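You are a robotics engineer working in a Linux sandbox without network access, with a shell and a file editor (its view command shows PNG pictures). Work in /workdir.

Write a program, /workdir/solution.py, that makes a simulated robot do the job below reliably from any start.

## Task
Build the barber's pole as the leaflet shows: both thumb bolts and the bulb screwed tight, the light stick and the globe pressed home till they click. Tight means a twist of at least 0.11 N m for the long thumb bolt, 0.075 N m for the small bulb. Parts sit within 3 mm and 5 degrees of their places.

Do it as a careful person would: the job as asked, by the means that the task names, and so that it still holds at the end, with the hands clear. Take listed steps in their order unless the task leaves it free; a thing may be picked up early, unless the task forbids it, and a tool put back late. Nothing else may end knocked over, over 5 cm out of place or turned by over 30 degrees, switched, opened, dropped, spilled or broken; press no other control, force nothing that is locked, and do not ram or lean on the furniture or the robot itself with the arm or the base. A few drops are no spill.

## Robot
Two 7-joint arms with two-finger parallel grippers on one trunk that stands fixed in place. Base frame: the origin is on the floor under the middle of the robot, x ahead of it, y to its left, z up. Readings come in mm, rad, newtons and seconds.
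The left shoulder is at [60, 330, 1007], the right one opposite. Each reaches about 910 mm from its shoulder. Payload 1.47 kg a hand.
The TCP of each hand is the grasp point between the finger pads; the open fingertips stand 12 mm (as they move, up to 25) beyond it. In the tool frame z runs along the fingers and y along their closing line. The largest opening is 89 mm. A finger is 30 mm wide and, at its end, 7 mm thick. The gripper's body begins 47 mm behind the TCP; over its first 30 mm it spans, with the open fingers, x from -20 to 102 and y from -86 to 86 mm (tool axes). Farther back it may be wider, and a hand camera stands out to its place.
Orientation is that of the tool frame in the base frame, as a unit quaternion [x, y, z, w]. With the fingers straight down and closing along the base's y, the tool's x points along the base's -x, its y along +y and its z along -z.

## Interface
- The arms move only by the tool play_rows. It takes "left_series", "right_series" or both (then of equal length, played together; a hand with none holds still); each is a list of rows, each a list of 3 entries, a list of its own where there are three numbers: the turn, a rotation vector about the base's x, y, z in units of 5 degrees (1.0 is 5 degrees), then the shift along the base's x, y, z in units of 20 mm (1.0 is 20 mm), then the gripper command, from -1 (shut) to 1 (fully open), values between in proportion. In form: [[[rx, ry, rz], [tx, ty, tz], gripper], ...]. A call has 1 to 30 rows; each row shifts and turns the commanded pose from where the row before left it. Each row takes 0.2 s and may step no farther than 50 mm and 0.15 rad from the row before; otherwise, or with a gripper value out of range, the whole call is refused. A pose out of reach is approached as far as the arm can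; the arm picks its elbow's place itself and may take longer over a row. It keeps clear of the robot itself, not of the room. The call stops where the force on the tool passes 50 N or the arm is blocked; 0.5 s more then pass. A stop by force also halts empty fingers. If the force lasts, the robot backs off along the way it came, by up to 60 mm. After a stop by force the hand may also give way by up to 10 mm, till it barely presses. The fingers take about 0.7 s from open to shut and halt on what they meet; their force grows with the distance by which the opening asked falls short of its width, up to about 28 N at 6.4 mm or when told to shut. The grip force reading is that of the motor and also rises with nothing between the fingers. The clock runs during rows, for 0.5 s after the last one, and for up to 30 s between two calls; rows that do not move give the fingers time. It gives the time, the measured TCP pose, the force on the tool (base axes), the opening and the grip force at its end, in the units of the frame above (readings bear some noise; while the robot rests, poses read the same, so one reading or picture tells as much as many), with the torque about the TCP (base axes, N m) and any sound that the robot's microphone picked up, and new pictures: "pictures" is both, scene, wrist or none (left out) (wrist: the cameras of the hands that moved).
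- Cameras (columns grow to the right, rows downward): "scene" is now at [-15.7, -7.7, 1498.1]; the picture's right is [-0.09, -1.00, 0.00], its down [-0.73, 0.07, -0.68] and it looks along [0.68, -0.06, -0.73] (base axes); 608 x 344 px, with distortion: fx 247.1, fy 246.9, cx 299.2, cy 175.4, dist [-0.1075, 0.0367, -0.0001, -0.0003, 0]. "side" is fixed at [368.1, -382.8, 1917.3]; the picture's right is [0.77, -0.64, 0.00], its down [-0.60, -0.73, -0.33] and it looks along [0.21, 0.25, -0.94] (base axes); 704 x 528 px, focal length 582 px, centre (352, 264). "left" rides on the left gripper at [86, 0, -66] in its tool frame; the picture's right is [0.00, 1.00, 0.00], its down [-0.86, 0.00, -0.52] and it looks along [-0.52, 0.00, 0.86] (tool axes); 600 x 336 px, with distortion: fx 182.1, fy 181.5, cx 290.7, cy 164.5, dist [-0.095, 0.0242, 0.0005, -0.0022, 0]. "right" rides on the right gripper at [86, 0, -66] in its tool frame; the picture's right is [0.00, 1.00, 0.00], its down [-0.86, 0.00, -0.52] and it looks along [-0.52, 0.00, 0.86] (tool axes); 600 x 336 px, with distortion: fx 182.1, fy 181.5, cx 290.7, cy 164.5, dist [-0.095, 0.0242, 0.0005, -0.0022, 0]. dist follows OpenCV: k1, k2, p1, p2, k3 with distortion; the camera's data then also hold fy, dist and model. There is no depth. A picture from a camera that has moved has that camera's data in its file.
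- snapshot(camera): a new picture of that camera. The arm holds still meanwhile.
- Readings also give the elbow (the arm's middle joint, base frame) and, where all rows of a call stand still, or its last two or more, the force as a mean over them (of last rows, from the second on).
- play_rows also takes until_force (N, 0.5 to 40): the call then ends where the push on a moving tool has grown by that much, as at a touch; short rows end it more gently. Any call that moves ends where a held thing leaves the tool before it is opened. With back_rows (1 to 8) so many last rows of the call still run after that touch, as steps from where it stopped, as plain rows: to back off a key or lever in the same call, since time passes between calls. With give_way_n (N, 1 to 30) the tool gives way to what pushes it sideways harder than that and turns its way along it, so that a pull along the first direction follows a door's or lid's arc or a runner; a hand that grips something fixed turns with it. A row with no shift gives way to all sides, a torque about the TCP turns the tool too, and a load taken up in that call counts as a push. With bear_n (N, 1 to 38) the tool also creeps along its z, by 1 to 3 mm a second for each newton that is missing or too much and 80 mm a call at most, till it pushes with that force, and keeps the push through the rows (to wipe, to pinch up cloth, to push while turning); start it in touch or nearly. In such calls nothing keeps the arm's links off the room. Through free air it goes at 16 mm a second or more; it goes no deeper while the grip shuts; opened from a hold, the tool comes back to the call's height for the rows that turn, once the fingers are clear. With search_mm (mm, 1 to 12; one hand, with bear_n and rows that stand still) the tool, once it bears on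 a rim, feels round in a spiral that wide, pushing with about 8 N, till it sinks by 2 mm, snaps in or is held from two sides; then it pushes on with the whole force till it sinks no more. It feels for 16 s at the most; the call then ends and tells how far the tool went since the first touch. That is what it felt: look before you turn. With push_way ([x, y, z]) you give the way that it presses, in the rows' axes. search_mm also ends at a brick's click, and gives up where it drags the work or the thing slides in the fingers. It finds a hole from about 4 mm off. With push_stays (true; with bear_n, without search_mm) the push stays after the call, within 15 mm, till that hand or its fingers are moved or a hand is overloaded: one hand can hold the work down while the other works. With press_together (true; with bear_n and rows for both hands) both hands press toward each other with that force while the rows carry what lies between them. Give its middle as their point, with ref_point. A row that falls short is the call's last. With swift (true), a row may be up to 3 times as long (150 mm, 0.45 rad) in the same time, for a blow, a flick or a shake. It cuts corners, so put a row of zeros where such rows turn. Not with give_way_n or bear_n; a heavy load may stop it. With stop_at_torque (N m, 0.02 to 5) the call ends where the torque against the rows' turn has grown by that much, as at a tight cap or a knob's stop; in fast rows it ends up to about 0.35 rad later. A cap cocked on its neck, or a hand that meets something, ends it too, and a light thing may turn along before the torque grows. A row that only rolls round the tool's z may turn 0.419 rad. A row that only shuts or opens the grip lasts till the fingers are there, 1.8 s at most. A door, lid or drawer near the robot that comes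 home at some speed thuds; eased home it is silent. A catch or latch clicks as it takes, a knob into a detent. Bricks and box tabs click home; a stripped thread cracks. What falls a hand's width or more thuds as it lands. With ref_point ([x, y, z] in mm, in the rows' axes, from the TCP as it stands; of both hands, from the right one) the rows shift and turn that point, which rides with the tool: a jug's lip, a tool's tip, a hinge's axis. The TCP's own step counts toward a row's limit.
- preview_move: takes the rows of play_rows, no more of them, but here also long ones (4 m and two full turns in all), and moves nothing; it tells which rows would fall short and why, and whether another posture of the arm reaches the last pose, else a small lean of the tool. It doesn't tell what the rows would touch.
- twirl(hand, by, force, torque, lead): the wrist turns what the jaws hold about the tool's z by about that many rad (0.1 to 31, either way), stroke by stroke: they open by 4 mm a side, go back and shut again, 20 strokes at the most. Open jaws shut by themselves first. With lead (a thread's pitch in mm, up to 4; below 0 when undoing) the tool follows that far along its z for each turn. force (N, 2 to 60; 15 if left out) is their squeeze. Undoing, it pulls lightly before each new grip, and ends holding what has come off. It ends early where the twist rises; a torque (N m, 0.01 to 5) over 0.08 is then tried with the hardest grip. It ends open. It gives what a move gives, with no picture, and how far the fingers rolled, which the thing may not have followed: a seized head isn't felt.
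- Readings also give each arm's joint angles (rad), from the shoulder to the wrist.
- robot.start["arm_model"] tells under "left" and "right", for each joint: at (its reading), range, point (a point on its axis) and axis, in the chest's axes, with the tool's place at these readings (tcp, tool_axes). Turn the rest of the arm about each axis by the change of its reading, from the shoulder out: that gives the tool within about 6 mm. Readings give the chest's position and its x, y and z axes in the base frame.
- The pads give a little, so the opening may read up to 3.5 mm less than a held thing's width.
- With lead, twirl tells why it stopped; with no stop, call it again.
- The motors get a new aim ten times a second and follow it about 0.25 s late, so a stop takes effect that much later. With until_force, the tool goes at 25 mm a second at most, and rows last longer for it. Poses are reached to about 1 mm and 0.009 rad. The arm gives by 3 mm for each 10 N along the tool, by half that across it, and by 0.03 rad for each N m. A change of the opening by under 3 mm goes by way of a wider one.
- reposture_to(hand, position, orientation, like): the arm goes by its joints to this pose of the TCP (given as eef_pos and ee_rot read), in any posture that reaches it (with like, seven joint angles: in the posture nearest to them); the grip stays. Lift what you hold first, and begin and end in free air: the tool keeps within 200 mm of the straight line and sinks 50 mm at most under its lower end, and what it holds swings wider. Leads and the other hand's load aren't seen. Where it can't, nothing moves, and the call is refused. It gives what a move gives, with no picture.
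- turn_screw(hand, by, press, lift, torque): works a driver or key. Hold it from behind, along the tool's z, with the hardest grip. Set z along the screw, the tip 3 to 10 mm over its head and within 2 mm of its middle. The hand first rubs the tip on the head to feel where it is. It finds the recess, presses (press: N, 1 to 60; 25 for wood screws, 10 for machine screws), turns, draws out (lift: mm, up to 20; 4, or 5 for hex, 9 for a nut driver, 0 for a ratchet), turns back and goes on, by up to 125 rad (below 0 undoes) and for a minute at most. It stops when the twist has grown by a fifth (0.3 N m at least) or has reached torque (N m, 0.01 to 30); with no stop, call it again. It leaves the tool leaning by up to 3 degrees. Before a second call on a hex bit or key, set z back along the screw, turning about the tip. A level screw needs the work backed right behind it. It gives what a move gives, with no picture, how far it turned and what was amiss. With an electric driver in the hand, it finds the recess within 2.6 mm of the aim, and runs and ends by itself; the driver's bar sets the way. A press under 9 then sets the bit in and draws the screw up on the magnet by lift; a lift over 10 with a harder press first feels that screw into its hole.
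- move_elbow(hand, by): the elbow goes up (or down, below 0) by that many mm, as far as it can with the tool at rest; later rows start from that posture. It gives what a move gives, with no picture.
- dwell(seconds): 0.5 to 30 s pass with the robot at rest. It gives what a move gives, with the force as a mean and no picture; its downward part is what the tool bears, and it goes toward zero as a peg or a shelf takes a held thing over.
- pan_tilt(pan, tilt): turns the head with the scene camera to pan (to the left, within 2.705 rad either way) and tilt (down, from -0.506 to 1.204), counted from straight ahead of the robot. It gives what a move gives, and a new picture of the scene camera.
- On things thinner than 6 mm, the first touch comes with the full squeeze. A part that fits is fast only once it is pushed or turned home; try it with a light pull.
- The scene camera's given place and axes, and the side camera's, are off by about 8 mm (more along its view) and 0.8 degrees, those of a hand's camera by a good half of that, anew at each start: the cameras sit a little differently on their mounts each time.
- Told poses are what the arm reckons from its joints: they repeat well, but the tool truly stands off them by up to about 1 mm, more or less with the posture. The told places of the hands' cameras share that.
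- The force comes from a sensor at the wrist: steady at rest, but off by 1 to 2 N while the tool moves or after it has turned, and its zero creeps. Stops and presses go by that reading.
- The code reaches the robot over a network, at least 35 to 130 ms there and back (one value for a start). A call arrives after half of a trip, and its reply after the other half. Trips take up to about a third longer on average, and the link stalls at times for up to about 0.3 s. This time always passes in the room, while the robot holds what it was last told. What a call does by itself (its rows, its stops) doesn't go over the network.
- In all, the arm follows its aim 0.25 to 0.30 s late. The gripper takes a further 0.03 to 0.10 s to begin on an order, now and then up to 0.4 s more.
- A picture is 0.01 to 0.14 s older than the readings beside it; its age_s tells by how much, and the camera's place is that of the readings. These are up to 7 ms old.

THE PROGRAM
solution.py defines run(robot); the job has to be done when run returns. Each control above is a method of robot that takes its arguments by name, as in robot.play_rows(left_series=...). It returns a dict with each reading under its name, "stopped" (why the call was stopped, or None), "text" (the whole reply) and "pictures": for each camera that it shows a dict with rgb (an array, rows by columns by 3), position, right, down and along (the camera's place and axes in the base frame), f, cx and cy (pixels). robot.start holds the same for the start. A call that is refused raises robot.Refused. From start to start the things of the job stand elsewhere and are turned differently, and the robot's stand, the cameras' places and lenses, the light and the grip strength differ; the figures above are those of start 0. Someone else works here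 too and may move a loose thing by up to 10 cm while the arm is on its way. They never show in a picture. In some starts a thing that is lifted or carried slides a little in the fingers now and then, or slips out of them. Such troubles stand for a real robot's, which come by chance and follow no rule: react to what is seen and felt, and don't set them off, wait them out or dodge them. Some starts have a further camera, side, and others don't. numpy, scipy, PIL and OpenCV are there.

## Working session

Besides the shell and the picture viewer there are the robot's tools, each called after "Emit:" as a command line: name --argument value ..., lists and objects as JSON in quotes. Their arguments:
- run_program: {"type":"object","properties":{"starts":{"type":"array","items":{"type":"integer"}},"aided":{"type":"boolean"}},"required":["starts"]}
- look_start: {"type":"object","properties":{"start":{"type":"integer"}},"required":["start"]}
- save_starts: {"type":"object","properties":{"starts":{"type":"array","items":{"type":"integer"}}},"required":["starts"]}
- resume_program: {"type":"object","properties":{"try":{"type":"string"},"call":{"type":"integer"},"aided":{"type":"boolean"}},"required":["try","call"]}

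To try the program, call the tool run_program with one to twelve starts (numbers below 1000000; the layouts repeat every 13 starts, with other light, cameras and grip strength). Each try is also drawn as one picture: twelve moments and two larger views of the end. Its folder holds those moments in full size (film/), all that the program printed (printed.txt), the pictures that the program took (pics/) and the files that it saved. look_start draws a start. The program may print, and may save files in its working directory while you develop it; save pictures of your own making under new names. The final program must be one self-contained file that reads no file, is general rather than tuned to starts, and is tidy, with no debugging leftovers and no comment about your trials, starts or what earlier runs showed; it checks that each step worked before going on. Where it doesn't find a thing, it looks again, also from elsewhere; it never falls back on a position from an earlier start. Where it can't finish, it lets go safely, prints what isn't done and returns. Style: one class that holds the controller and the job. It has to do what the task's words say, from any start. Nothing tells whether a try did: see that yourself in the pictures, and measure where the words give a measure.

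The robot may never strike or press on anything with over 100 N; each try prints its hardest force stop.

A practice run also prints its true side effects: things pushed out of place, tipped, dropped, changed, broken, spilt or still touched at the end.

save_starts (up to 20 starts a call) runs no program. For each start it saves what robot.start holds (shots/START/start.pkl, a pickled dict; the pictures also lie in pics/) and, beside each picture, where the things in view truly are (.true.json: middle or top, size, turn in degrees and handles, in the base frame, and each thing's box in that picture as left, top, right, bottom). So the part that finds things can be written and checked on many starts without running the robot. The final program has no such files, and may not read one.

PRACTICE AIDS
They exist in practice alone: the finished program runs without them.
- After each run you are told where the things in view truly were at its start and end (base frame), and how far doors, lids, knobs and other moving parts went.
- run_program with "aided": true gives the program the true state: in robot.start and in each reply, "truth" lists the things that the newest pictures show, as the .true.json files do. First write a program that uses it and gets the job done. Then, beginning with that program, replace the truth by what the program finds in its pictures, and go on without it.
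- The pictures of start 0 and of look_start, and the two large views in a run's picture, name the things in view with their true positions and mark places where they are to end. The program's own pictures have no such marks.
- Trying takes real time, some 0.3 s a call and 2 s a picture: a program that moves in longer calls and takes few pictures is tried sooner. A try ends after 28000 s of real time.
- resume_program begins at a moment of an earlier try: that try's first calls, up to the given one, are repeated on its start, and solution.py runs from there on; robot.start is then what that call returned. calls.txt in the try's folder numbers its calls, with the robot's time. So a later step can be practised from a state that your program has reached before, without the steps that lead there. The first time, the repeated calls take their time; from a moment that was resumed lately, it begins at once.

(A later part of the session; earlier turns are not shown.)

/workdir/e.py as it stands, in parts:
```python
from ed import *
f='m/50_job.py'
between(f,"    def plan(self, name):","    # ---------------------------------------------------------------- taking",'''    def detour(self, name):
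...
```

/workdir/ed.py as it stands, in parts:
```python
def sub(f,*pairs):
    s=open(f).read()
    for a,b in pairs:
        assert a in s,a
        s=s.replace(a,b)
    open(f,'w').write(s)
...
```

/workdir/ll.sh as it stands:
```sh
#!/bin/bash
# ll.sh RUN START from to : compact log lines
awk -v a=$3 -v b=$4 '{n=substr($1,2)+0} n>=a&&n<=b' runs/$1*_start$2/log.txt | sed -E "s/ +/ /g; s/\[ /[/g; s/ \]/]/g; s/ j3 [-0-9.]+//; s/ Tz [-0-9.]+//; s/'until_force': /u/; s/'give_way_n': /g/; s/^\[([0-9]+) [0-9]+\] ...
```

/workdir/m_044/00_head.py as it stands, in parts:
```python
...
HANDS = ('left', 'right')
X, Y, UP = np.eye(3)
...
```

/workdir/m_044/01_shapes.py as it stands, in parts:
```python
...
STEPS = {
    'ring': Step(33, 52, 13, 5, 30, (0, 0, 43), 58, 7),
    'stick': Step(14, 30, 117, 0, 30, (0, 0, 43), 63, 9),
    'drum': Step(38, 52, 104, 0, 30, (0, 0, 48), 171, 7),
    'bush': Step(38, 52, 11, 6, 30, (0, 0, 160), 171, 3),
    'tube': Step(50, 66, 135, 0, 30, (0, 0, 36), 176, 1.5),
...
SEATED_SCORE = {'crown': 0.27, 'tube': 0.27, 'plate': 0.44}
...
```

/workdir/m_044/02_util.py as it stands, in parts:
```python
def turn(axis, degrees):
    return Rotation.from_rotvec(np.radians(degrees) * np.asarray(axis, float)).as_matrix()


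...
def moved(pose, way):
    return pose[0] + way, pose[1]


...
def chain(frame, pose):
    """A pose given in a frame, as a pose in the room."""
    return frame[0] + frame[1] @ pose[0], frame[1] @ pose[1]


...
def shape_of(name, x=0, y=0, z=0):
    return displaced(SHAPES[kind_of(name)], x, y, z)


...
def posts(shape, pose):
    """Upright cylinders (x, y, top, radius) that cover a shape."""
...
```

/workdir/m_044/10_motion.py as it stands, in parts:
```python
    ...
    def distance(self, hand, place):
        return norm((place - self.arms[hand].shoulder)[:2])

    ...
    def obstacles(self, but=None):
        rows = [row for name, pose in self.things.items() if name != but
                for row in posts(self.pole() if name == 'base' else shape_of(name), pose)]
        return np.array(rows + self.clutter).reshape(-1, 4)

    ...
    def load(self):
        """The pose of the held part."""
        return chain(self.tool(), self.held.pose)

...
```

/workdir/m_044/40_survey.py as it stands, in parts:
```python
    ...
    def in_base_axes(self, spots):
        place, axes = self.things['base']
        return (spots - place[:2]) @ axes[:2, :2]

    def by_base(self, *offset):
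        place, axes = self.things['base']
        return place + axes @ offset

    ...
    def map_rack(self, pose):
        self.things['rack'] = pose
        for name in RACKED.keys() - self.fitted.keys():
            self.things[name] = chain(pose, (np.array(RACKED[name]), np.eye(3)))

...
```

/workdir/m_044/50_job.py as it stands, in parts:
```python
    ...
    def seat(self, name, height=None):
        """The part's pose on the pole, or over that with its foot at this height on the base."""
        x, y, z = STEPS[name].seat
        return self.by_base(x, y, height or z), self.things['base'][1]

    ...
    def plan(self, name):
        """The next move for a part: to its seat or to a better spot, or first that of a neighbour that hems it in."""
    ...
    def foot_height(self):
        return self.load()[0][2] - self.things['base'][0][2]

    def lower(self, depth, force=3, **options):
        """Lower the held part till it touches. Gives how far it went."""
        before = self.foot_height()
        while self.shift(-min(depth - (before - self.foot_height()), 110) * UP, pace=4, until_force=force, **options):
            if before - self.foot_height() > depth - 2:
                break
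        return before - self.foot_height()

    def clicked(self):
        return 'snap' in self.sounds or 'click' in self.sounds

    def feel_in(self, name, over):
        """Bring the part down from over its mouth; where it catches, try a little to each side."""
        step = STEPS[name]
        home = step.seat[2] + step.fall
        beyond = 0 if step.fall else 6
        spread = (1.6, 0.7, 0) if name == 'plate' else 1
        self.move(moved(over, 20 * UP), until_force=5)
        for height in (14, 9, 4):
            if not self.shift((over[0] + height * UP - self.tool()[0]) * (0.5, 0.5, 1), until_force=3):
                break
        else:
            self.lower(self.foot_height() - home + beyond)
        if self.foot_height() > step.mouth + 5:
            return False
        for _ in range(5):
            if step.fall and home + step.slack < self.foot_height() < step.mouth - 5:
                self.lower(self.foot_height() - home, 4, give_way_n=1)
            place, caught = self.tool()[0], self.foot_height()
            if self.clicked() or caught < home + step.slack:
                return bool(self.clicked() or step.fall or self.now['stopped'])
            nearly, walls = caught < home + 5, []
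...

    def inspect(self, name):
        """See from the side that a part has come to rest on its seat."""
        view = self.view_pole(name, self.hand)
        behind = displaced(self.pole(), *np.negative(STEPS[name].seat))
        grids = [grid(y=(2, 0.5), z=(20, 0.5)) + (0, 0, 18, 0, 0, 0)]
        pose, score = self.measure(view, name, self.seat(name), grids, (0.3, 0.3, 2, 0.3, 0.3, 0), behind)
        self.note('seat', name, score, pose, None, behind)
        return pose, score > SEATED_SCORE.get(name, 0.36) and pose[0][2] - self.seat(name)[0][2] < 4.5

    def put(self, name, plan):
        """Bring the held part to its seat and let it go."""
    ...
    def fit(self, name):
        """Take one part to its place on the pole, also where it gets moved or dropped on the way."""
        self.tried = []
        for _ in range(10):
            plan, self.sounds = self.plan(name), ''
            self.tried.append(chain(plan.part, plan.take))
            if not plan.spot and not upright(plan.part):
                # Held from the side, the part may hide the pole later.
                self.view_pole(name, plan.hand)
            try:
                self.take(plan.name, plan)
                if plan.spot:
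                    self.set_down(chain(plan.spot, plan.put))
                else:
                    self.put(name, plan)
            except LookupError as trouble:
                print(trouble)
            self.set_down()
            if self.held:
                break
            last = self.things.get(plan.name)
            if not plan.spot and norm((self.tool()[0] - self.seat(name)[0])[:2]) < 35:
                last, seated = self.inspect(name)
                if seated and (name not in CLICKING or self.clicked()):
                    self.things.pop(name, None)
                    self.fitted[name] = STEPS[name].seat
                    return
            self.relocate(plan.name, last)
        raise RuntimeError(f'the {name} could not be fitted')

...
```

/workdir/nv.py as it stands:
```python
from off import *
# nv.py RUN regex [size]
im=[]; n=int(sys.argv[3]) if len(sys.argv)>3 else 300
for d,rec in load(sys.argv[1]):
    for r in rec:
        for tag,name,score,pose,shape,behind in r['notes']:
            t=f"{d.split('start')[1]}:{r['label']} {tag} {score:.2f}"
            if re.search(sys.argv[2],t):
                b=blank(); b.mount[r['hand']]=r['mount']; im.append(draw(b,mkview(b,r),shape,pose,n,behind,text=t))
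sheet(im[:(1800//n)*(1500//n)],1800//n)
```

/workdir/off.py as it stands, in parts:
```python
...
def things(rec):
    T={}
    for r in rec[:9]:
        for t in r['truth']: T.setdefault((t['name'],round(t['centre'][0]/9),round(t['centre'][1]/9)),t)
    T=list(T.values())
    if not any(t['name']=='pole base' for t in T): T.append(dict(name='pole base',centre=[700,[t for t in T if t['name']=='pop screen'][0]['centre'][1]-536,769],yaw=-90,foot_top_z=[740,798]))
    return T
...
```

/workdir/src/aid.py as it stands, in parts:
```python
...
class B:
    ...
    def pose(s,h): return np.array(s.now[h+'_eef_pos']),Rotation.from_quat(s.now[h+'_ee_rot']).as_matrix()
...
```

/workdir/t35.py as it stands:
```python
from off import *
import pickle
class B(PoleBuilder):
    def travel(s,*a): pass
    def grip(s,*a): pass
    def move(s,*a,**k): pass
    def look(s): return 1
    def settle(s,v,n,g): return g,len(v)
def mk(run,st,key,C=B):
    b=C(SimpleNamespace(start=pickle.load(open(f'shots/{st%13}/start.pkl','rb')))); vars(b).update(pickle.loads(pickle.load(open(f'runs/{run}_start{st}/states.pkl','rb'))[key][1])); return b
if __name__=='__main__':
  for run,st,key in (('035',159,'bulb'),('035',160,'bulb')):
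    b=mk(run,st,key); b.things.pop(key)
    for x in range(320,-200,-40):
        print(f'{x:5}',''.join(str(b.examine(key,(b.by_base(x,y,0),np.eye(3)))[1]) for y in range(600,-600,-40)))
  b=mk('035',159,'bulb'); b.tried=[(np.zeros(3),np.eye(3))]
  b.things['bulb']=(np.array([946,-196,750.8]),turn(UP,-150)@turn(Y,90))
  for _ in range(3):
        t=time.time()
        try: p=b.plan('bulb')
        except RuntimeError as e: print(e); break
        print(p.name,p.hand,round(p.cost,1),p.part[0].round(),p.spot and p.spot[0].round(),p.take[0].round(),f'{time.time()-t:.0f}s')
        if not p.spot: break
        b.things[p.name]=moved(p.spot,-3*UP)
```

```bash
cd /workdir && python - <<'E'
from ed import *
sub('m/50_job.py',
("""        spread = (1.6, 0.7, 0) if name == 'plate' else 1
""","""        spread, force = ((1.6, 0.7, 0), 6) if name == 'plate' else (1, 3)
"""),
("""                self.lower(self.foot_height() - home + beyond)
                if self.clicked()""","""                self.lower(self.foot_height() - home + beyond, force)
                if self.clicked()"""),
('''    def inspect(self, name):
        """See from the side that a part has come to rest on its seat."""
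''','''    def inspect(self, name, felt):
        """See from the side that a part has come to rest on its seat; a rougher match will do if that was felt too."""
'''),
("""        return pose, score > SEATED_SCORE.get(name, 0.36) and pose[0][2] - self.seat(name)[0][2] < 4.5
""","""        proud = pose[0][2] - self.seat(name)[0][2]
        return pose, score > SEATED_SCORE.get(name, 0.36) - 0.04 * felt and proud < 4.5 + 2.5 * felt
"""),
("""            plan, self.sounds = self.plan(name), ''
""","""            plan, felt, self.sounds = self.plan(name), False, ''
"""),
("""                    self.put(name, plan)
""","""                    self.put(name, plan)
                    felt = True
"""),
("self.inspect(name)","self.inspect(name, felt)"))
E
ls -t *.py | head -60 | tr '\n' ' '; grep -l "rng" t*.py | xargs wc -l; python - <<'E'
import json,glob,numpy as np
for k in range(13):
    j=json.load(open(f'/workdir/shots/{k}/pics/000_scene.true.json')); j=j if isinstance(j,list) else j['things']
    print(k,[(t['name'].split()[-1][:4],int(t['centre'][0]),int(t['centre'][1]))+((int(t['yaw']),) if t['name']=='name plate' else ()) for t in j if t['name'].split()[-1] in('ring','drum','bush','tube','collar','crown','plate','bulb','globe')])
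E
```

```text
solution.py first.py t42.py t41.py t40.py final.py t39.py t38.py t37.py t36.py hs.py t35.py t34.py dev.py e.py scr.py bias.py t33.py fe.py t32.py t29.py t31.py t30.py t23.py mkh.py ft.py t28.py t26.py t27.py t25.py t24.py t22.py exl.py mkex.py t21.py t20.py dr.py t19b.py t19.py t18.py t16b.py t16.py t17.py mkhold.py t15.py t14.py fv.py t13.py sl.py t5.py e10.py e9.py e8.py e7.py e6.py t12.py e5.py e4.py e3.py t11.py   16 t21.py
  25 t22.py
  21 t26.py
  17 t37.py
  15 t41.py
  94 total
0 [('ring', 808, 62), ('drum', 782, 294), ('bush', 585, 224), ('tube', 571, 105), ('coll', 579, 309), ('crow', 573, -36), ('plat', 631, -278, -77), ('bulb', 589, -164), ('glob', 743, -527)]
1 [('ring', 660, 352), ('drum', 915, 311), ('bush', 579, 66), ('tube', 740, 280), ('coll', 557, 202), ('crow', 693, 168), ('plat', 681, -293, -106), ('bulb', 620, -183), ('glob', 750, -179)]
2 [('ring', 608, 335), ('drum', 700, 301), ('bush', 547, 141), ('tube', 698, 407), ('coll', 542, 233), ('crow', 705, 158), ('plat', 657, -220, -95), ('bulb', 847, -191), ('glob', 561, -149)]
3 [('ring', 573, 279), ('drum', 569, -5), ('bush', 749, 462), ('tube', 591, 168), ('coll', 674, 323), ('crow', 712, 172), ('plat', 668, -207, -90), ('bulb', 867, -238), ('glob', 567, -163)]
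4 [('ring', 781, -158), ('drum', 822, -266), ('bush', 732, -223), ('tube', 636, -227), ('coll', 728, -48), ('crow', 727, -370), ('plat', 289, -469, -131), ('bulb', 402, -719), ('glob', 499, -309)]
5 [('ring', 649, -129), ('drum', 538, 166), ('bush', 554, 321), ('tube', 807, 436), ('coll', 632, 332), ('crow', 670, 188), ('plat', 660, -229, -80), ('bulb', 559, -34), ('glob', 862, -90)]
6 [('ring', 774, 307), ('drum', 701, 81), ('bush', 575, 63), ('tube', 561, 271), ('coll', 700, 178), ('crow', 548, -129), ('plat', 582, -313, -90), ('bulb', 843, -141), ('glob', 791, -342)]
7 [('ring', 712, 343), ('drum', 550, 287), ('bush', 850, 250), ('tube', 590, 110), ('coll', 643, 264), ('crow', 750, 111), ('plat', 643, -250, -87), ('bulb', 556, -191), ('glob', 873, -317)]
8 [('ring', 579, -52), ('drum', 671, 75), ('bush', 632, 313), ('tube', 789, 328), ('coll', 621, 223), ('crow', 576, 84), ('plat', 625, -232, -90), ('bulb', 807, -365), ('glob', 548, -191)]
9 [('ring', 593, 316), ('drum', 567, 177), ('bush', 578, 90), ('tube', 540, 248), ('coll', 694, 442), ('crow', 717, 204), ('plat', 665, -147, -86), ('bulb', 876, -269), ('glob', 723, -442)]
10 [('ring', 586, 307), ('drum', 719, 345), ('bush', 817, -1), ('tube', 590, 396), ('coll', 588, 189), ('crow', 726, 153), ('plat', 731, -152, -119), ('bulb', 607, -436), ('glob', 589, -332)]
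11 [('ring', 706, 243), ('drum', 786, 238), ('bush', 625, 321), ('tube', 678, 455), ('coll', 540, 334), ('crow', 591, 162), ('plat', 575, -191, -111), ('bulb', 853, -228), ('glob', 549, -60)]
12 [('ring', 616, 284), ('drum', 539, 42), ('bush', 634, 219), ('tube', 821, 310), ('coll', 572, 118), ('crow', 727, 113), ('plat', 685, -229, -115), ('bulb', 580, -68), ('glob', 545, -232)]
```

```bash
cd /workdir && for f in t21.py t22.py t26.py t37.py; do echo "== $f"; cat $f; done
```

```text
== t21.py
from off import *
D=pickle.load(open('t20.pkl','rb')); im=[]; R=[]
rng=np.random.default_rng(0)
for d,r,n,T in D:
    p=tpose(T)
    if (p[1][:,0]@n[3][1][:,0])<0: p=p[0],p[1]@turn(UP,180)
    if abs(p[0][2]-749)>1 or n[0]!='sight': continue
    b=blank(); b.mount[r['hand']]=r['mount']; v=mkview(b,r)
    rack=shifted(chain(p,(-np.array(RACKED['plate']),np.eye(3))),np.r_[rng.normal(0,2.5,2),0,0,0,rng.normal(0,1)])
    rack,s=b.search([v],SHAPES['rack'],rack,grid(x=(12,1),y=(12,1)),grid(x=(2,.5),y=(2,.5),c=(3,.5)))
    g=chain(rack,(np.array(RACKED['plate']),np.eye(3))); b.things={'plate':g}
    q,s2=b.sight(v,'plate',1)
    e=np.r_[(q[0]-g[0])@p[1][:,:2],(q[0]-p[0])@p[1][:,:2],wrap(heading(q[1][:,0])-heading(p[1][:,0])),s,s2]; R.append(e)
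    im.append((-abs(e[0])-abs(e[1])/2,draw(b,v,shape_of('plate'),q,300,text=f'{d} {e[:2]} {s:.2f} {s2:.2f}')[0:220]))
R=np.array(R); print(len(R)); print(np.percentile(R,[0,5,50,95,100],axis=0))
im.sort(key=lambda x:x[0]); sheet([np.vstack([i[:20],i[100:]]) for _,i in im[:36]],6)
== t22.py
from exl import *
rng=np.random.default_rng(0)
def local(b,V,shape,pose,sig=(2,2,2,1,1,0)):
    G=[np.vstack([np.zeros(6),rng.normal(size=(500,6))*sig*s]) for s in (1,.7,.5,.3,.15)]
    return b.search(V,shape,pose,*G,inertia=0)
for i in (51,52,102,104):
    e=D[i]; b,V=setup(e); p=shifted(e['old'][1],np.r_[0,0,120,0,0,0]); o=[]
    for r in (1.2,1.6,2,2.5,3,3.5):
        sh=displaced([('rod',0,0,0,155,r,0),('rod',0,0,155,173,9,0)],0,0,-120)
        q,s=local(b,V,sh,p); o.append(f'{r}:{s:.2f} {q[0]-33.5*q[1][:,2]-e["T"]["centre"]}')
    print(i,*[re.sub(r'\s+',' ',x) for x in o])
for i in (7,81,2):
    e=D[i]; b,V=setup(e); p=shifted(e['old'][1],np.r_[0,0,64,0,0,0]); p=np.array(e['T']['centre']),p[1]
    for flip in (0,180):
      o=[]
      for L,r in ((0,0),(14,4.5),(18,4.5),(18,5.5),(14,5.5),(22,5)):
        sh=displaced([('rod',0,0,L,124,6.9,0),('rod',0,0,127.8,128,5.55,0)]+[('rod',0,0,0,L,r,0)]*(L>0),0,0,-64)
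        q,s=local(b,V,sh,shifted(p,np.r_[0,0,0,flip,0,0])); o.append(f'{L},{r}:{s:.2f}')
      print(i,flip,*o)
for i in (90,):
    e=D[i]; b,V=setup(e); p=shifted(e['old'][1],np.r_[0,0,71,0,0,0]); o=[]
    for r in (2,3,4,5,5.5,6,6.5,7):
        q,s=local(b,V,[('rod',0,0,-71,71,r,0)],p); o.append(f'{r}:{s:.2f} {q[0]-e["T"]["centre"]}')
    print(i,*[re.sub(r'\s+',' ',x) for x in o])
print([ (i,D[i]['T']) for i in (7,51,55,60)])
== t26.py
from off import *
import collections
S=pickle.load(open('shots/5/start.pkl','rb')); k=int(sys.argv[1]); N=int(sys.argv[2])
F=sorted(glob.glob('runs/029*/states.pkl')+glob.glob('runs/027_start[56][24599]/states.pkl'))
names=sys.argv[3].split(',') if len(sys.argv)>3 else [n for n in STEPS if n not in('crown','bolt 1','pillar 1')]
def why(b,n):
    T=b.takes(n,b.things[n],True); R=[t for t in T[:300] if t.reached()]; S=b.free_spots(n,b.things[n])[:80]
    return f"(t{len(T)} r{len(R)} s{len(S)}"+(f" th{sum(bool(b.best_way(n,R,s)) for s in S)}" if R else '')+')'
for n in names[k::2]:
    rng=np.random.default_rng(1); C=collections.Counter(); t0=time.time(); bad=[]
    while sum(C.values())<N:
        b=PoleBuilder(SimpleNamespace(start=S)); b.__dict__.update(pickle.loads(pickle.load(open(F[rng.integers(len(F))],'rb'))[n][1]))
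        o=b.things.pop(n)[0]; c=o+(b.things['base'][0]-o)*rng.uniform(0,.9)**2+np.r_[rng.normal(0,50+30*(height_of(n)>100),2),0]
        h,ax=resting(shape_of(n),turn(UP,rng.uniform(0,360))@turn(Y,rng.choice(tilts_of(n)))); p=c-ax[:,2]*height_of(n)/2; p[2]=b.table+h
        own=np.array(posts(shape_of(n),(p,ax)))[:,None]; ob=b.obstacles(); gap=(norm(own[...,:2]-ob[:,:2])-own[...,3]-ob[:,3]).min(0)
        top=ob[gap<0,2].max(initial=b.table)
        if top>b.table+10 or b.in_base_axes(c[:2])[0]<-200: continue
        p[2]+=top-b.table; b.things[n]=p,ax
        try: r=b.plan(n); C['via' if r.spot else 'direct']+=1
        except RuntimeError: C['none']+=1; bad.append(f"d{min(b.distance(h,c) for h in HANDS):.0f}g{gap[ob[:,2]>b.table+25].min():.0f}"+'R'*int(top>b.table)+why(b,n))
    print(n,dict(C),f'{(time.time()-t0)/N:.1f}s',*bad,flush=True)
== t37.py
from t35 import *
# sight_pole: on recorded views, with and without a shifted prior
rng=np.random.default_rng(0)
class C(PoleBuilder):
    def pole(s): return s.shape
    def note(s,t,n,score,*a): s.sc.append(round(float(score),2))
for pat,far in (('036_start164',1),('036_start166',0),('030_start110',0),('030_start114',0),('028_start6[236]',0),('031_start119',0)):
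  for d,rec in load(pat):
    out=[]
    for r in rec:
        for tag,name,score,pose,shape,behind in r['notes']:
            if tag=='pole' and (far or score<.3):
                b=C.__new__(C); b.mount={h:r['mount'] for h in HANDS}; b.shape=shape; b.sc=[]; v=mkview(b,r)
                st=far*np.r_[rng.uniform(-60,60,2),0,0,0,rng.uniform(-25,25)]
                b.things={'base':shifted(pose,st)}; t=time.time(); b.sight_pole(v,behind)
                e=relative(pose,b.things['base']); out.append(f"{r['label'].split()[1]}{b.sc} {norm(e[0]):.0f}/{heading(e[1][:,0]):.0f}")
    print(d,'; '.join(out),f'{time.time()-t:.1f}s')
```

```bash
cd /workdir && cat > t43.py <<'E'
from t35 import *
def layout(seed):
    rng=np.random.default_rng(seed)
    st=int(rng.choice([198,200,201,202,203,204,205,212,212]))
    b=mk('045',st,'stick'); b.fitted={}; b.things={'base':b.things['base']}
    def put(name,xs,ys,yaw):
        while True:
            p=(b.by_base(rng.uniform(*xs),rng.uniform(*ys),0),b.things['base'][1]@turn(UP,rng.uniform(-yaw,yaw)))
            own=np.array(posts(shape_of(name),p)); o=np.vstack([b.obstacles(),np.r_[b.things['base'][0],72]])
            if (cdist(own[:,:2],o[:,:2])-own[:,3:]-o[:,3]).min()>27 and b.in_base_axes(own[:,:2])[:,0].min()>-180 and min(b.distance(h,p[0]) for h in HANDS if b.mount[h].any())<860: return p
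    b.map_rack(put('rack',(-115,40),(-330,-200),30))
    for n in ('crown','collar','tube','drum','ring','bush'): b.things[n]=put(n,(-165,200),(-140,455),90*(n=='crown'))
    for n in ('globe','bulb'): b.things[n]=put(n,(-160,185),(-455,-20),0)
    return st,b
if __name__=='__main__':
  for seed in range(int(sys.argv[1]),int(sys.argv[2])):
    st,b=layout(seed); out=[]; t=time.time()
    for name in STEPS:
        b.tried=[]
        for _ in range(5):
            try: p=b.plan(name)
            except RuntimeError: out.append(f'NONE {name} {b.in_base_axes(b.things[name][0][:2]).round()}'); break
            b.tried.append(chain(p.part,p.take))
            if not p.spot:
                if p.cost>24: out.append(f'{name} c{p.cost:.0f}')
                break
            out.append(f'via {p.name}'+(f'({name})' if p.name!=name else '')); b.things[p.name]=moved(p.spot,-3*UP)
        else: out.append('LOOP '+name)
        b.things.pop(name); b.fitted[name]=STEPS[name].seat
    print(seed,st,*out,sep='; ',flush=True)
E
(timeout 560 python t43.py 0 60 > /tmp/a1 2>&1 & timeout 560 python t43.py 100 160 > /tmp/a2 2>&1; wait); cat /tmp/a1 /tmp/a2
```

```text
0; 212; plate c24
1; 203
2; 212
3; 212; via plate
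4; 205; via drum
5; 205
6; 203
7; 212
8; 205
9; 202
10; 205
11; 200
12; 204
13; 212
14; 200; via collar
15; 212
16; 203
17; 205
18; 212
19; 204
20; 212; via plate
21; 201
22; 205
23; 198
24; 202
25; 203; via drum(ring); via tube(ring)
26; 212; via tube(ring); plate c31
27; 198
28; 204
29; 212
30; 198
31; 203
32; 212; plate c25
100; 205
101; 201
102; 202
103; 203
104; 205
105; 201
106; 203; via collar
107; 198
108; 198
109; 203
110; 204
111; 203
112; 200
113; 201
114; 200
115; 204
116; 201; via drum(ring)
117; 200
118; 202
119; 202
120; 201
121; 201
122; 212; plate c27
123; 198
124; 212; via collar; plate c25
125; 203
126; 201; via collar
127; 203; via collar
128; 205
129; 203
```

```bash
cd /workdir && cat m/*.py dev.py > solution.py && python -c "import solution" && rm -rf m_046 && cp -r m m_046
```

```text
(no output)
```

Emit:
run_program --starts '[206,207,208,209,210,211,213,225]'

```text
start 206: the program ran to its end; ended at 2322 s after 1300 calls; force stops 0; side effects: none; picture: runs/046_start206/film.png
truly, at the start (base frame, mm): drive ring middle [706.0, 243.0, 750.0], turned -150.0 degrees; striped drum middle [786.0, 238.0, 799.0], turned 126.0 degrees; top bush middle [625.0, 321.0, 748.0], turned -47.0 degrees; clear tube middle [678.0, 455.0, 815.0], turned -68.0 degrees; brass collar middle [540.0, 334.0, 749.0], turned 120.0 degrees; hollow pillar middle [607.0, -293.0, 820.0], turned -111.0 degrees; hollow pillar middle [589.0, -342.0, 820.0], turned -111.0 degrees; pole crown middle [591.0, 162.0, 759.0], turned 119.0 degrees; name plate middle [575.0, -191.0, 766.0], turned -111.0 degrees; light stick middle [529.0, -319.0, 813.0], turned -111.0 degrees; long thumb bolt middle [644.0, -196.0, 835.0], turned -111.0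 degrees; long thumb bolt middle [626.0, -244.0, 835.0], turned -111.0 degrees; small bulb middle [853.0, -228.0, 761.0], turned -49.0 degrees; white globe middle [549.0, -60.0, 772.0], turned -154.0 degrees; pole parts stand middle [586.0, -257.0, 774.0], turned -111.0 degrees
truly, at the end (base frame, mm): drive ring middle [700.0, 10.0, 793.0], turned -162.0 degrees; striped drum middle [700.0, 9.0, 847.0], turned 179.0 degrees; top bush middle [700.0, 9.0, 908.0], turned -77.0 degrees; clear tube middle [700.0, 9.0, 851.0], turned -134.0 degrees; brass collar middle [700.0, 9.0, 785.0], turned 111.0 degrees; hollow pillar middle [699.0, -35.0, 855.0], turned -44.0 degrees; hollow pillar middle [701.0, 55.0, 855.0], turned -113.0 degrees; pole crown middle [700.0, 10.0, 939.0], turned 88.0 degrees; name plate middle [581.0, -192.0, 766.0], turned -112.0 degrees; light stick middle [700.0, 10.0, 847.0], turned -81.0 degrees; long thumb bolt middle [699.0, -35.0, 865.0], turned -107.0 degrees; long thumb bolt middle [701.0, 55.0, 865.0], turned -111.0 degrees; small bulb middle [700.0, 10.0, 966.0], turned -28.0 degrees; white globe middle [700.0, 10.0, 976.0], turned -145.0 degrees; pop screen middle [660.0, 546.0, 824.0], turned -90.0 degrees; pole parts stand middle [587.0, -257.0, 774.0], turned -112.0 degrees
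the drum slipped from the fingers
the plate is not where it was
the plate is not where it was
the plate is not where it was
the plate is not where it was
the plate is not where it was
the plate is not where it was
the plate is not where it was
FAILED plate SystemError('limit')

start 207: the program ran to its end; ended at 1018 s after 579 calls; force stops 0; side effects: none; picture: runs/046_start207/film.png
truly, at the start (base frame, mm): drive ring middle [616.0, 284.0, 750.0], turned -88.0 degrees; striped drum middle [539.0, 42.0, 799.0], turned 72.0 degrees; top bush middle [634.0, 219.0, 748.0], turned -159.0 degrees; clear tube middle [821.0, 310.0, 815.0], turned -84.0 degrees; brass collar middle [572.0, 118.0, 749.0], turned -75.0 degrees; hollow pillar middle [710.0, -333.0, 820.0], turned -115.0 degrees; hollow pillar middle [688.0, -380.0, 820.0], turned -115.0 degrees; pole crown middle [727.0, 113.0, 759.0], turned 131.0 degrees; name plate middle [685.0, -229.0, 766.0], turned -115.0 degrees; light stick middle [630.0, -353.0, 813.0], turned -115.0 degrees; long thumb bolt middle [754.0, -239.0, 835.0], turned -115.0 degrees; long thumb bolt middle [732.0, -286.0, 835.0], turned -115.0 degrees; small bulb middle [580.0, -68.0, 761.0], turned 43.0 degrees; white globe middle [545.0, -232.0, 772.0], turned 153.0 degrees; pole base middle [700.0, -40.0, 769.0], turned -90.0 degrees; pomade tin middle [132.0, -550.0, 1119.0], turned -180.0 degrees
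truly, at the end (base frame, mm): drive ring middle [699.0, -41.0, 793.0], turned -110.0 degrees; striped drum middle [698.0, -41.0, 847.0], turned 71.0 degrees; top bush middle [699.0, -41.0, 908.0], turned -180.0 degrees; clear tube middle [699.0, -40.0, 851.0], turned -116.0 degrees; brass collar middle [700.0, -40.0, 785.0], turned -87.0 degrees; hollow pillar middle [698.0, -86.0, 855.0], turned -50.0 degrees; hollow pillar middle [701.0, 4.0, 855.0], turned -110.0 degrees; pole crown middle [700.0, -41.0, 939.0], turned 89.0 degrees; name plate middle [655.0, -39.0, 793.0], turned -91.0 degrees; light stick middle [700.0, -41.0, 847.0], turned -90.0 degrees; long thumb bolt middle [699.0, -86.0, 865.0], turned -117.0 degrees; long thumb bolt middle [700.0, 4.0, 865.0], turned -92.0 degrees; small bulb middle [700.0, -41.0, 966.0], turned 34.0 degrees; white globe middle [700.0, -41.0, 976.0], turned -178.0 degrees; pop screen middle [660.0, 496.0, 824.0], turned -90.0 degrees; pole parts stand middle [691.0, -296.0, 774.0], turned -115.0 degrees
end {}

start 208: the program ran to its end; ended at 1071 s after 575 calls; force stops 0; side effects: none; picture: runs/046_start208/film.png
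truly, at the start (base frame, mm): drive ring middle [808.0, 62.0, 750.0], turned -63.0 degrees; striped drum middle [782.0, 294.0, 799.0], turned 36.0 degrees; top bush middle [585.0, 224.0, 748.0], turned 89.0 degrees; clear tube middle [571.0, 105.0, 815.0], turned 90.0 degrees; brass collar middle [579.0, 309.0, 749.0], turned 114.0 degrees; hollow pillar middle [715.0, -344.0, 820.0], turned -77.0 degrees; hollow pillar middle [727.0, -395.0, 820.0], turned -77.0 degrees; pole crown middle [573.0, -36.0, 759.0], turned -82.0 degrees; name plate middle [631.0, -278.0, 766.0], turned -77.0 degrees; light stick middle [664.0, -410.0, 813.0], turned -77.0 degrees; long thumb bolt middle [691.0, -243.0, 835.0], turned -77.0 degrees; long thumb bolt middle [703.0, -294.0, 835.0], turned -77.0 degrees; small bulb middle [589.0, -164.0, 761.0], turned -116.0 degrees; white globe middle [743.0, -527.0, 772.0], turned 67.0 degrees; pole parts stand middle [677.0, -327.0, 774.0], turned -77.0 degrees
truly, at the end (base frame, mm): drive ring middle [701.0, -91.0, 793.0], turned -93.0 degrees; striped drum middle [701.0, -91.0, 847.0], turned 6.0 degrees; top bush middle [700.0, -91.0, 908.0], turned 71.0 degrees; clear tube middle [700.0, -90.0, 851.0], turned 80.0 degrees; brass collar middle [700.0, -91.0, 785.0], turned 85.0 degrees; hollow pillar middle [700.0, -135.0, 855.0], turned 70.0 degrees; hollow pillar middle [701.0, -45.0, 855.0], turned -80.0 degrees; pole crown middle [700.0, -90.0, 939.0], turned -91.0 degrees; name plate middle [655.0, -90.0, 793.0], turned -91.0 degrees; light stick middle [700.0, -90.0, 847.0], turned -50.0 degrees; long thumb bolt middle [699.0, -135.0, 865.0], turned -61.0 degrees; long thumb bolt middle [700.0, -45.0, 865.0], turned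 -95.0 degrees; small bulb middle [700.0, -90.0, 966.0], turned -116.0 degrees; white globe middle [700.0, -90.0, 976.0], turned 126.0 degrees; pop screen middle [660.0, 446.0, 824.0], turned -90.0 degrees; square post middle [690.0, 504.0, 819.0], turned -90.0 degrees
end {}

start 209: the program ran to its end; ended at 1087 s after 577 calls; force stops 0; side effects: none; picture: runs/046_start209/film.png
truly, at the start (base frame, mm): drive ring middle [660.0, 352.0, 750.0], turned 75.0 degrees; striped drum middle [915.0, 311.0, 799.0], turned -173.0 degrees; top bush middle [579.0, 66.0, 748.0], turned 120.0 degrees; clear tube middle [740.0, 280.0, 815.0], turned 66.0 degrees; brass collar middle [557.0, 202.0, 749.0], turned 122.0 degrees; hollow pillar middle [721.0, -392.0, 820.0], turned -106.0 degrees; hollow pillar middle [706.0, -442.0, 820.0], turned -106.0 degrees; pole crown middle [693.0, 168.0, 759.0], turned 161.0 degrees; name plate middle [681.0, -293.0, 766.0], turned -106.0 degrees; light stick middle [645.0, -424.0, 813.0], turned -106.0 degrees; long thumb bolt middle [750.0, -292.0, 835.0], turned -106.0 degrees; long thumb bolt middle [735.0, -342.0, 835.0], turned -106.0 degrees; small bulb middle [620.0, -183.0, 761.0], turned -99.0 degrees; white globe middle [750.0, -178.0, 772.0], turned -9.0 degrees; pole base middle [700.0, -40.0, 769.0], turned -90.0 degrees
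truly, at the end (base frame, mm): drive ring middle [700.0, -40.0, 793.0], turned 55.0 degrees; striped drum middle [700.0, -41.0, 847.0], turned 165.0 degrees; top bush middle [699.0, -40.0, 908.0], turned 121.0 degrees; clear tube middle [699.0, -40.0, 851.0], turned 33.0 degrees; brass collar middle [699.0, -40.0, 785.0], turned 101.0 degrees; hollow pillar middle [699.0, -85.0, 855.0], turned -51.0 degrees; hollow pillar middle [700.0, 5.0, 855.0], turned -101.0 degrees; pole crown middle [700.0, -40.0, 939.0], turned 89.0 degrees; name plate middle [655.0, -39.0, 793.0], turned -92.0 degrees; light stick middle [700.0, -40.0, 847.0], turned -80.0 degrees; long thumb bolt middle [699.0, -85.0, 865.0], turned -95.0 degrees; long thumb bolt middle [700.0, 5.0, 865.0], turned -77.0 degrees; small bulb middle [700.0, -40.0, 966.0], turned -88.0 degrees; white globe middle [700.0, -40.0, 976.0], turned 10.0 degrees; pop screen middle [660.0, 496.0, 824.0], turned -90.0 degrees; pole parts stand middle [696.0, -357.0, 774.0], turned -107.0 degrees
end {}

start 210: the program ran to its end; ended at 1164 s after 659 calls; force stops 0; side effects: none; picture: runs/046_start210/film.png
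truly, at the start (base frame, mm): drive ring middle [608.0, 335.0, 750.0], turned 22.0 degrees; striped drum middle [700.0, 300.0, 799.0], turned -157.0 degrees; top bush middle [547.0, 141.0, 748.0], turned 40.0 degrees; clear tube middle [698.0, 407.0, 815.0], turned 150.0 degrees; brass collar middle [542.0, 233.0, 749.0], turned -74.0 degrees; hollow pillar middle [714.0, -310.0, 820.0], turned -96.0 degrees; hollow pillar middle [709.0, -362.0, 820.0], turned -96.0 degrees; pole crown middle [706.0, 158.0, 759.0], turned -157.0 degrees; name plate middle [657.0, -220.0, 766.0], turned -96.0 degrees; light stick middle [646.0, -356.0, 813.0], turned -96.0 degrees; long thumb bolt middle [724.0, -207.0, 835.0], turned -96.0 degrees; long thumb bolt middle [719.0, -259.0, 835.0], turned -96.0 degrees; small bulb middle [847.0, -191.0, 761.0], turned -31.0 degrees; white globe middle [561.0, -149.0, 772.0], turned 134.0 degrees; pole base middle [700.0, 10.0, 769.0], turned -90.0 degrees; pole parts stand middle [684.0, -281.0, 774.0], turned -96.0 degrees
truly, at the end (base frame, mm): drive ring middle [699.0, 10.0, 793.0], turned 2.0 degrees; striped drum middle [700.0, 10.0, 847.0], turned 172.0 degrees; top bush middle [700.0, 10.0, 908.0], turned 33.0 degrees; clear tube middle [700.0, 10.0, 851.0], turned 123.0 degrees; brass collar middle [700.0, 9.0, 785.0], turned -75.0 degrees; hollow pillar middle [699.0, -36.0, 855.0], turned -41.0 degrees; hollow pillar middle [700.0, 54.0, 855.0], turned -92.0 degrees; pole crown middle [700.0, 10.0, 939.0], turned -90.0 degrees; name plate middle [655.0, 10.0, 793.0], turned -90.0 degrees; light stick middle [700.0, 10.0, 847.0], turned -61.0 degrees; long thumb bolt middle [700.0, -35.0, 865.0], turned -99.0 degrees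; long thumb bolt middle [700.0, 55.0, 865.0], turned -86.0 degrees; small bulb middle [700.0, 10.0, 966.0], turned -11.0 degrees; white globe middle [700.0, 10.0, 976.0], turned 150.0 degrees; pop screen middle [660.0, 546.0, 824.0], turned -90.0 degrees; pole parts stand middle [684.0, -281.0, 774.0], turned -96.0 degrees
the tube hangs badly in the fingers
the crown slipped from the fingers
end {'tube': 18}

start 211: the program ran to its end; ended at 994 s after 579 calls; force stops 0; side effects: none; picture: runs/046_start211/film.png
truly, at the start (base frame, mm): drive ring middle [573.0, 279.0, 750.0], turned -13.0 degrees; striped drum middle [569.0, -5.0, 799.0], turned 164.0 degrees; top bush middle [749.0, 462.0, 748.0], turned -92.0 degrees; clear tube middle [591.0, 168.0, 815.0], turned 82.0 degrees; brass collar middle [674.0, 323.0, 749.0], turned -176.0 degrees; hollow pillar middle [734.0, -291.0, 820.0], turned -90.0 degrees; hollow pillar middle [734.0, -343.0, 820.0], turned -90.0 degrees; pole crown middle [712.0, 172.0, 759.0], turned -25.0 degrees; name plate middle [668.0, -207.0, 766.0], turned -90.0 degrees; light stick middle [670.0, -343.0, 813.0], turned -90.0 degrees; long thumb bolt middle [734.0, -187.0, 835.0], turned -90.0 degrees; long thumb bolt middle [734.0, -239.0, 835.0], turned -90.0 degrees; small bulb middle [867.0, -238.0, 761.0], turned -153.0 degrees; white globe middle [567.0, -163.0, 772.0], turned 97.0 degrees; pomade tin middle [132.0, -500.0, 1119.0], turned -180.0 degrees; pomade tin lid middle [132.0, -500.0, 1127.0], turned 180.0 degrees
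truly, at the end (base frame, mm): drive ring middle [700.0, 9.0, 793.0], turned -23.0 degrees; striped drum middle [700.0, 9.0, 847.0], turned 164.0 degrees; top bush middle [700.0, 9.0, 908.0], turned -172.0 degrees; clear tube middle [700.0, 9.0, 851.0], turned 71.0 degrees; brass collar middle [699.0, 10.0, 785.0], turned 161.0 degrees; hollow pillar middle [700.0, -36.0, 855.0], turned -41.0 degrees; hollow pillar middle [700.0, 54.0, 855.0], turned -90.0 degrees; pole crown middle [700.0, 9.0, 939.0], turned -90.0 degrees; name plate middle [668.0, -206.0, 766.0], turned -90.0 degrees; light stick middle [700.0, 9.0, 847.0], turned -59.0 degrees; long thumb bolt middle [700.0, -36.0, 865.0], turned -106.0 degrees; long thumb bolt middle [700.0, 54.0, 865.0], turned -84.0 degrees; small bulb middle [918.0, -290.0, 751.0], turned -135.0 degrees; white globe middle [567.0, -163.0, 772.0], turned 97.0 degrees; pop screen middle [660.0, 546.0, 824.0], turned -90.0 degrees; pole parts stand middle [701.0, -265.0, 774.0], turned -90.0 degrees
the bulb is not where it was
Stopped: there is no way to take the bulb. Not done: fit the bulb, fit the globe, fit the plate, tighten the bulb
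end {'stick': 13, 'bolt 1': 13}

start 213: the program ran to its end; ended at 1061 s after 578 calls; force stops 0; side effects: none; picture: runs/046_start213/film.png
truly, at the start (base frame, mm): drive ring middle [649.0, -129.0, 750.0], turned -35.0 degrees; striped drum middle [538.0, 166.0, 799.0], turned -66.0 degrees; top bush middle [554.0, 321.0, 748.0], turned -30.0 degrees; clear tube middle [807.0, 436.0, 815.0], turned 110.0 degrees; brass collar middle [632.0, 332.0, 749.0], turned 94.0 degrees; hollow pillar middle [739.0, -300.0, 820.0], turned -80.0 degrees; hollow pillar middle [749.0, -351.0, 820.0], turned -80.0 degrees; pole crown middle [670.0, 188.0, 759.0], turned 147.0 degrees; name plate middle [660.0, -229.0, 766.0], turned -80.0 degrees; light stick middle [686.0, -363.0, 813.0], turned -80.0 degrees; long thumb bolt middle [721.0, -198.0, 835.0], turned -80.0 degrees; long thumb bolt middle [730.0, -249.0, 835.0], turned -80.0 degrees; small bulb middle [559.0, -34.0, 761.0], turned -8.0 degrees; white globe middle [862.0, -90.0, 772.0], turned 129.0 degrees; pomade tin middle [132.0, -500.0, 1119.0], turned 180.0 degrees; pomade tin lid middle [132.0, -500.0, 1127.0], turned 180.0 degrees
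truly, at the end (base frame, mm): drive ring middle [699.0, 10.0, 793.0], turned -36.0 degrees; striped drum middle [699.0, 11.0, 847.0], turned -77.0 degrees; top bush middle [700.0, 10.0, 908.0], turned -61.0 degrees; clear tube middle [699.0, 9.0, 851.0], turned 69.0 degrees; brass collar middle [699.0, 10.0, 785.0], turned 71.0 degrees; hollow pillar middle [699.0, -35.0, 855.0], turned -40.0 degrees; hollow pillar middle [701.0, 55.0, 855.0], turned -80.0 degrees; pole crown middle [700.0, 10.0, 939.0], turned 89.0 degrees; name plate middle [655.0, 10.0, 793.0], turned -91.0 degrees; light stick middle [700.0, 10.0, 847.0], turned -50.0 degrees; long thumb bolt middle [699.0, -35.0, 865.0], turned -77.0 degrees; long thumb bolt middle [700.0, 55.0, 865.0], turned -90.0 degrees; small bulb middle [700.0, 10.0, 966.0], turned -9.0 degrees; white globe middle [700.0, 10.0, 976.0], turned 139.0 degrees; pop screen middle [660.0, 546.0, 824.0], turned -90.0 degrees; pole parts stand middle [702.0, -280.0, 774.0], turned -80.0 degrees
end {}

start 225: the program ran to its end; ended at 1182 s after 660 calls; force stops 0; side effects: none; picture: runs/046_start225/film.png
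truly, at the start (base frame, mm): drive ring middle [781.0, -158.0, 750.0], turned -112.0 degrees; striped drum middle [822.0, -266.0, 799.0], turned 97.0 degrees; top bush middle [732.0, -223.0, 748.0], turned 77.0 degrees; clear tube middle [636.0, -227.0, 815.0], turned -133.0 degrees; brass collar middle [728.0, -48.0, 749.0], turned -68.0 degrees; hollow pillar middle [285.0, -576.0, 820.0], turned -131.0 degrees; hollow pillar middle [251.0, -615.0, 820.0], turned -131.0 degrees; pole crown middle [727.0, -370.0, 759.0], turned -12.0 degrees; name plate middle [289.0, -469.0, 766.0], turned -131.0 degrees; light stick middle [202.0, -573.0, 813.0], turned -131.0 degrees; long thumb bolt middle [352.0, -497.0, 835.0], turned -131.0 degrees; long thumb bolt middle [318.0, -536.0, 835.0], turned -131.0 degrees; small bulb middle [402.0, -719.0, 761.0], turned -117.0 degrees; white globe middle [499.0, -309.0, 772.0], turned -90.0 degrees; pole parts stand middle [277.0, -534.0, 774.0], turned -131.0 degrees
truly, at the end (base frame, mm): drive ring middle [537.0, -452.0, 793.0], turned -102.0 degrees; striped drum middle [537.0, -452.0, 847.0], turned 77.0 degrees; top bush middle [537.0, -452.0, 908.0], turned 117.0 degrees; clear tube middle [537.0, -452.0, 851.0], turned -153.0 degrees; brass collar middle [537.0, -451.0, 785.0], turned -130.0 degrees; hollow pillar middle [505.0, -483.0, 855.0], turned -94.0 degrees; hollow pillar middle [569.0, -421.0, 855.0], turned -178.0 degrees; pole crown middle [537.0, -452.0, 939.0], turned 44.0 degrees; name plate middle [506.0, -420.0, 793.0], turned 44.0 degrees; light stick middle [537.0, -452.0, 847.0], turned -163.0 degrees; long thumb bolt middle [505.0, -484.0, 865.0], turned -152.0 degrees; long thumb bolt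 middle [569.0, -421.0, 865.0], turned -117.0 degrees; small bulb middle [537.0, -452.0, 966.0], turned -87.0 degrees; white globe middle [537.0, -452.0, 976.0], turned -101.0 degrees; pole base middle [537.0, -452.0, 769.0], turned -136.0 degrees
the pillar 1 is not where it was
end {'plate': 14}
```

```bash
cd /workdir && awk '/PLAN plate/{f=1} f' runs/046_start206/log.txt | grep -v "   \. \|    mid" | cut -c1-130 | head -24; n=$(grep -m1 "PLAN plate" runs/046_start206/log.txt | sed 's/^\[\([0-9]*\).*/\1/'); bash ll.sh 046 206 $n $((n+14)) 130; echo; awk '/PLAN bulb/{f=1} f' runs/046_start211/log.txt | grep -v "   \. " | cut -c1-130;  python nv.py 046_start206 'plate sight' 450
```

```text
[640 1126] PLAN plate right  lean 60 take -20 put 0 0.0s None cant 0 w50
[645 1142] sight plate  0.41 [ 578.4 -190.   749. ] tilt [0. 0.] yaw -22.3 
[648 1146] sight plate  0.26 [ 578.4 -188.4  749. ] tilt [0. 0.] yaw -21.8 
[665 1175] examine plate  0.49 [ 581.  -190.1  743.8] tilt [ 5.7 -9.3] yaw -17.0 
[699 1225] scan rack 0.45 [ 587.1 -257.2  740.2] [0. 0. 1.] yaw -22  2nd 0.10 4.2s
[699 1225] scan plate 0.20 [678.6 412.8 740.2] [0. 0. 1.] yaw 8  2nd 0.10 4.3s
[715 1255] examine plate  0.13 [683.6 424.8 740. ] tilt [0. 0.] yaw -8.0 
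[732 1284] examine plate  0.31 [ 537.9 -347.7  740. ] tilt [0. 0.] yaw 70.0 
[732 1284] scan plate 0.42 [720.6 599.8 740.2] [0. 0. 1.] yaw 1  2nd 0.40 1.8s
[749 1315] examine plate  0.44 [720.8 585.3 740.2] tilt [0. 0.] yaw 0.6 
[749 1315] PLAN plate right  lean 60 take -12 put 0 0.1s None cant -7 w50
[754 1325] pole base  0.42 [699.6   8.6 740.2] tilt [0. 0.] yaw -1.7 
[759 1343] sight plate  0.55 [ 577.6 -190.9  749. ] tilt [0. 0.] yaw -21.8 
[763 1348] sight plate  0.28 [ 577.1 -192.3  749. ] tilt [0. 0.] yaw -21.8 
[780 1376] examine plate  0.50 [ 581.6 -189.3  744. ] tilt [  5.  -10.8] yaw -15.9 
[813 1420] scan rack 0.44 [ 587.1 -256.7  740.2] [0. 0. 1.] yaw -22  2nd 0.10 4.1s
[813 1420] scan plate 0.09 [ 517.6 -333.2  740.2] [0. 0. 1.] yaw 48  2nd 0.09 4.0s
[830 1454] examine plate  0.33 [ 540.1 -325.2  750.7] tilt [-53.1  21.5] yaw 158.0 
[847 1485] examine plate  0.15 [507.  288.4 742.4] tilt [13.6 -2.5] yaw 3.9 
[847 1485] scan plate 0.39 [631.1  -0.7 740.2] [0. 0. 1.] yaw 2  2nd 0.37 2.5s
[864 1510] examine plate  0.49 [643.1  -9.1 740. ] tilt [0. 0.] yaw 20.8 
[864 1510] PLAN plate right  lean 20 take 19 put -0 0.5s [563.3 113.5 743.2] cant 9 w50
[869 1531] sight plate  0.31 [ 579.  -191.2  749. ] tilt [0. 0.] yaw -21.8 
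[886 1560] examine plate  0.51 [ 581.2 -190.6  743.1] tilt [ 5.6 -8.5] yaw -17.2 
640 pole base 0.42 [699.8 8.8 740.2] tilt [0 0] yaw -2.3 
640 seat globe dz 0.2 0.57 [699.9 8.4 944.5] tilt [-0.1 0.1] yaw -1.7 
640 RESULT ok globe 1
640 PLAN plate right lean 60 take -20 put 0 0.0s None cant 0 w50
641 r [580.5 -54.4 1088.3] F [1.2 -0.7 -0.7] gap 88.7 0.0 
642  r repo [569.6 -189.1 1088.8] F [0.9 -0.1 0.1] gap 88.7 0.1 
643 r [569.8 -189.1 1088.9] F [1.2 -0.2 0.2] gap 66.0 0.0 
644 r {u10} [569.7 -188.6 840.8] F [0 0 -0.3] gap 66.0 0.0 
645 sight plate 0.41 [578.4 -190 749] tilt [0 0] yaw -22.3 
646 r {u4} [573.9 -188.4 815.3] F [-0.2 0.1 0.2] gap 66.0 0.0 
647 r {u4} [573.8 -188.6 785.4] F [-0.1 -0.3 0.3] gap 66.0 0.1 
648 sight plate 0.26 [578.4 -188.4 749] tilt [0 0] yaw -21.8 
649 r [574 -189.3 1089] F [-0.1 -0.3 0] gap 66.0 0.1 
650  r repo [481.9 -95.7 1089.7] F [-1.7 0.5 0.6] gap 66.0 0.0 
651 r [481.9 -95.7 1089.4] F [-1.5 0.4 0.5] gap 88.7 0.2 
652 r [480.9 -95.4 881.5] F [-1.7 0.6 0.6] gap 88.7 0.1 
654 r [481.2 -95.2 1088.9] F [-1.9 0.1 0] gap 88.7 0.1 

[504 865] PLAN bulb right  lean 35 take 10 put 30 0.7s None cant 0 w23
[509 879] sight bulb  0.21 [ 862.5 -238.3  740. ] tilt [0. 0.] yaw -0.1 
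[526 903] examine bulb  0.06 [ 866.9 -235.2  740. ] tilt [0. 0.] yaw 0.4 
[526 903]     mid [ 866.9 -235.2  761.2] az 0 tilt 0.0
[560 946] scan rack 0.44 [ 701.  -263.9  740. ] [0. 0. 1.] yaw -0  2nd 0.14 6.2s
[560 946] scan bulb 0.33 [ 933.  -303.9  750.8] [-0.7  0.8  0. ] yaw 131  2nd 0.25 5.4s
[577 980] examine bulb  0.37 [ 933.3 -304.   750.8] tilt [-39.8  41.2] yaw 134.0 
[577 980]     mid [ 918.5 -288.7  750.8] az 134 tilt 90.0
[577 980] RESULT bulb RuntimeError('there is no way to take the bulb') 1
[579 994] shelf (150, 572)
```

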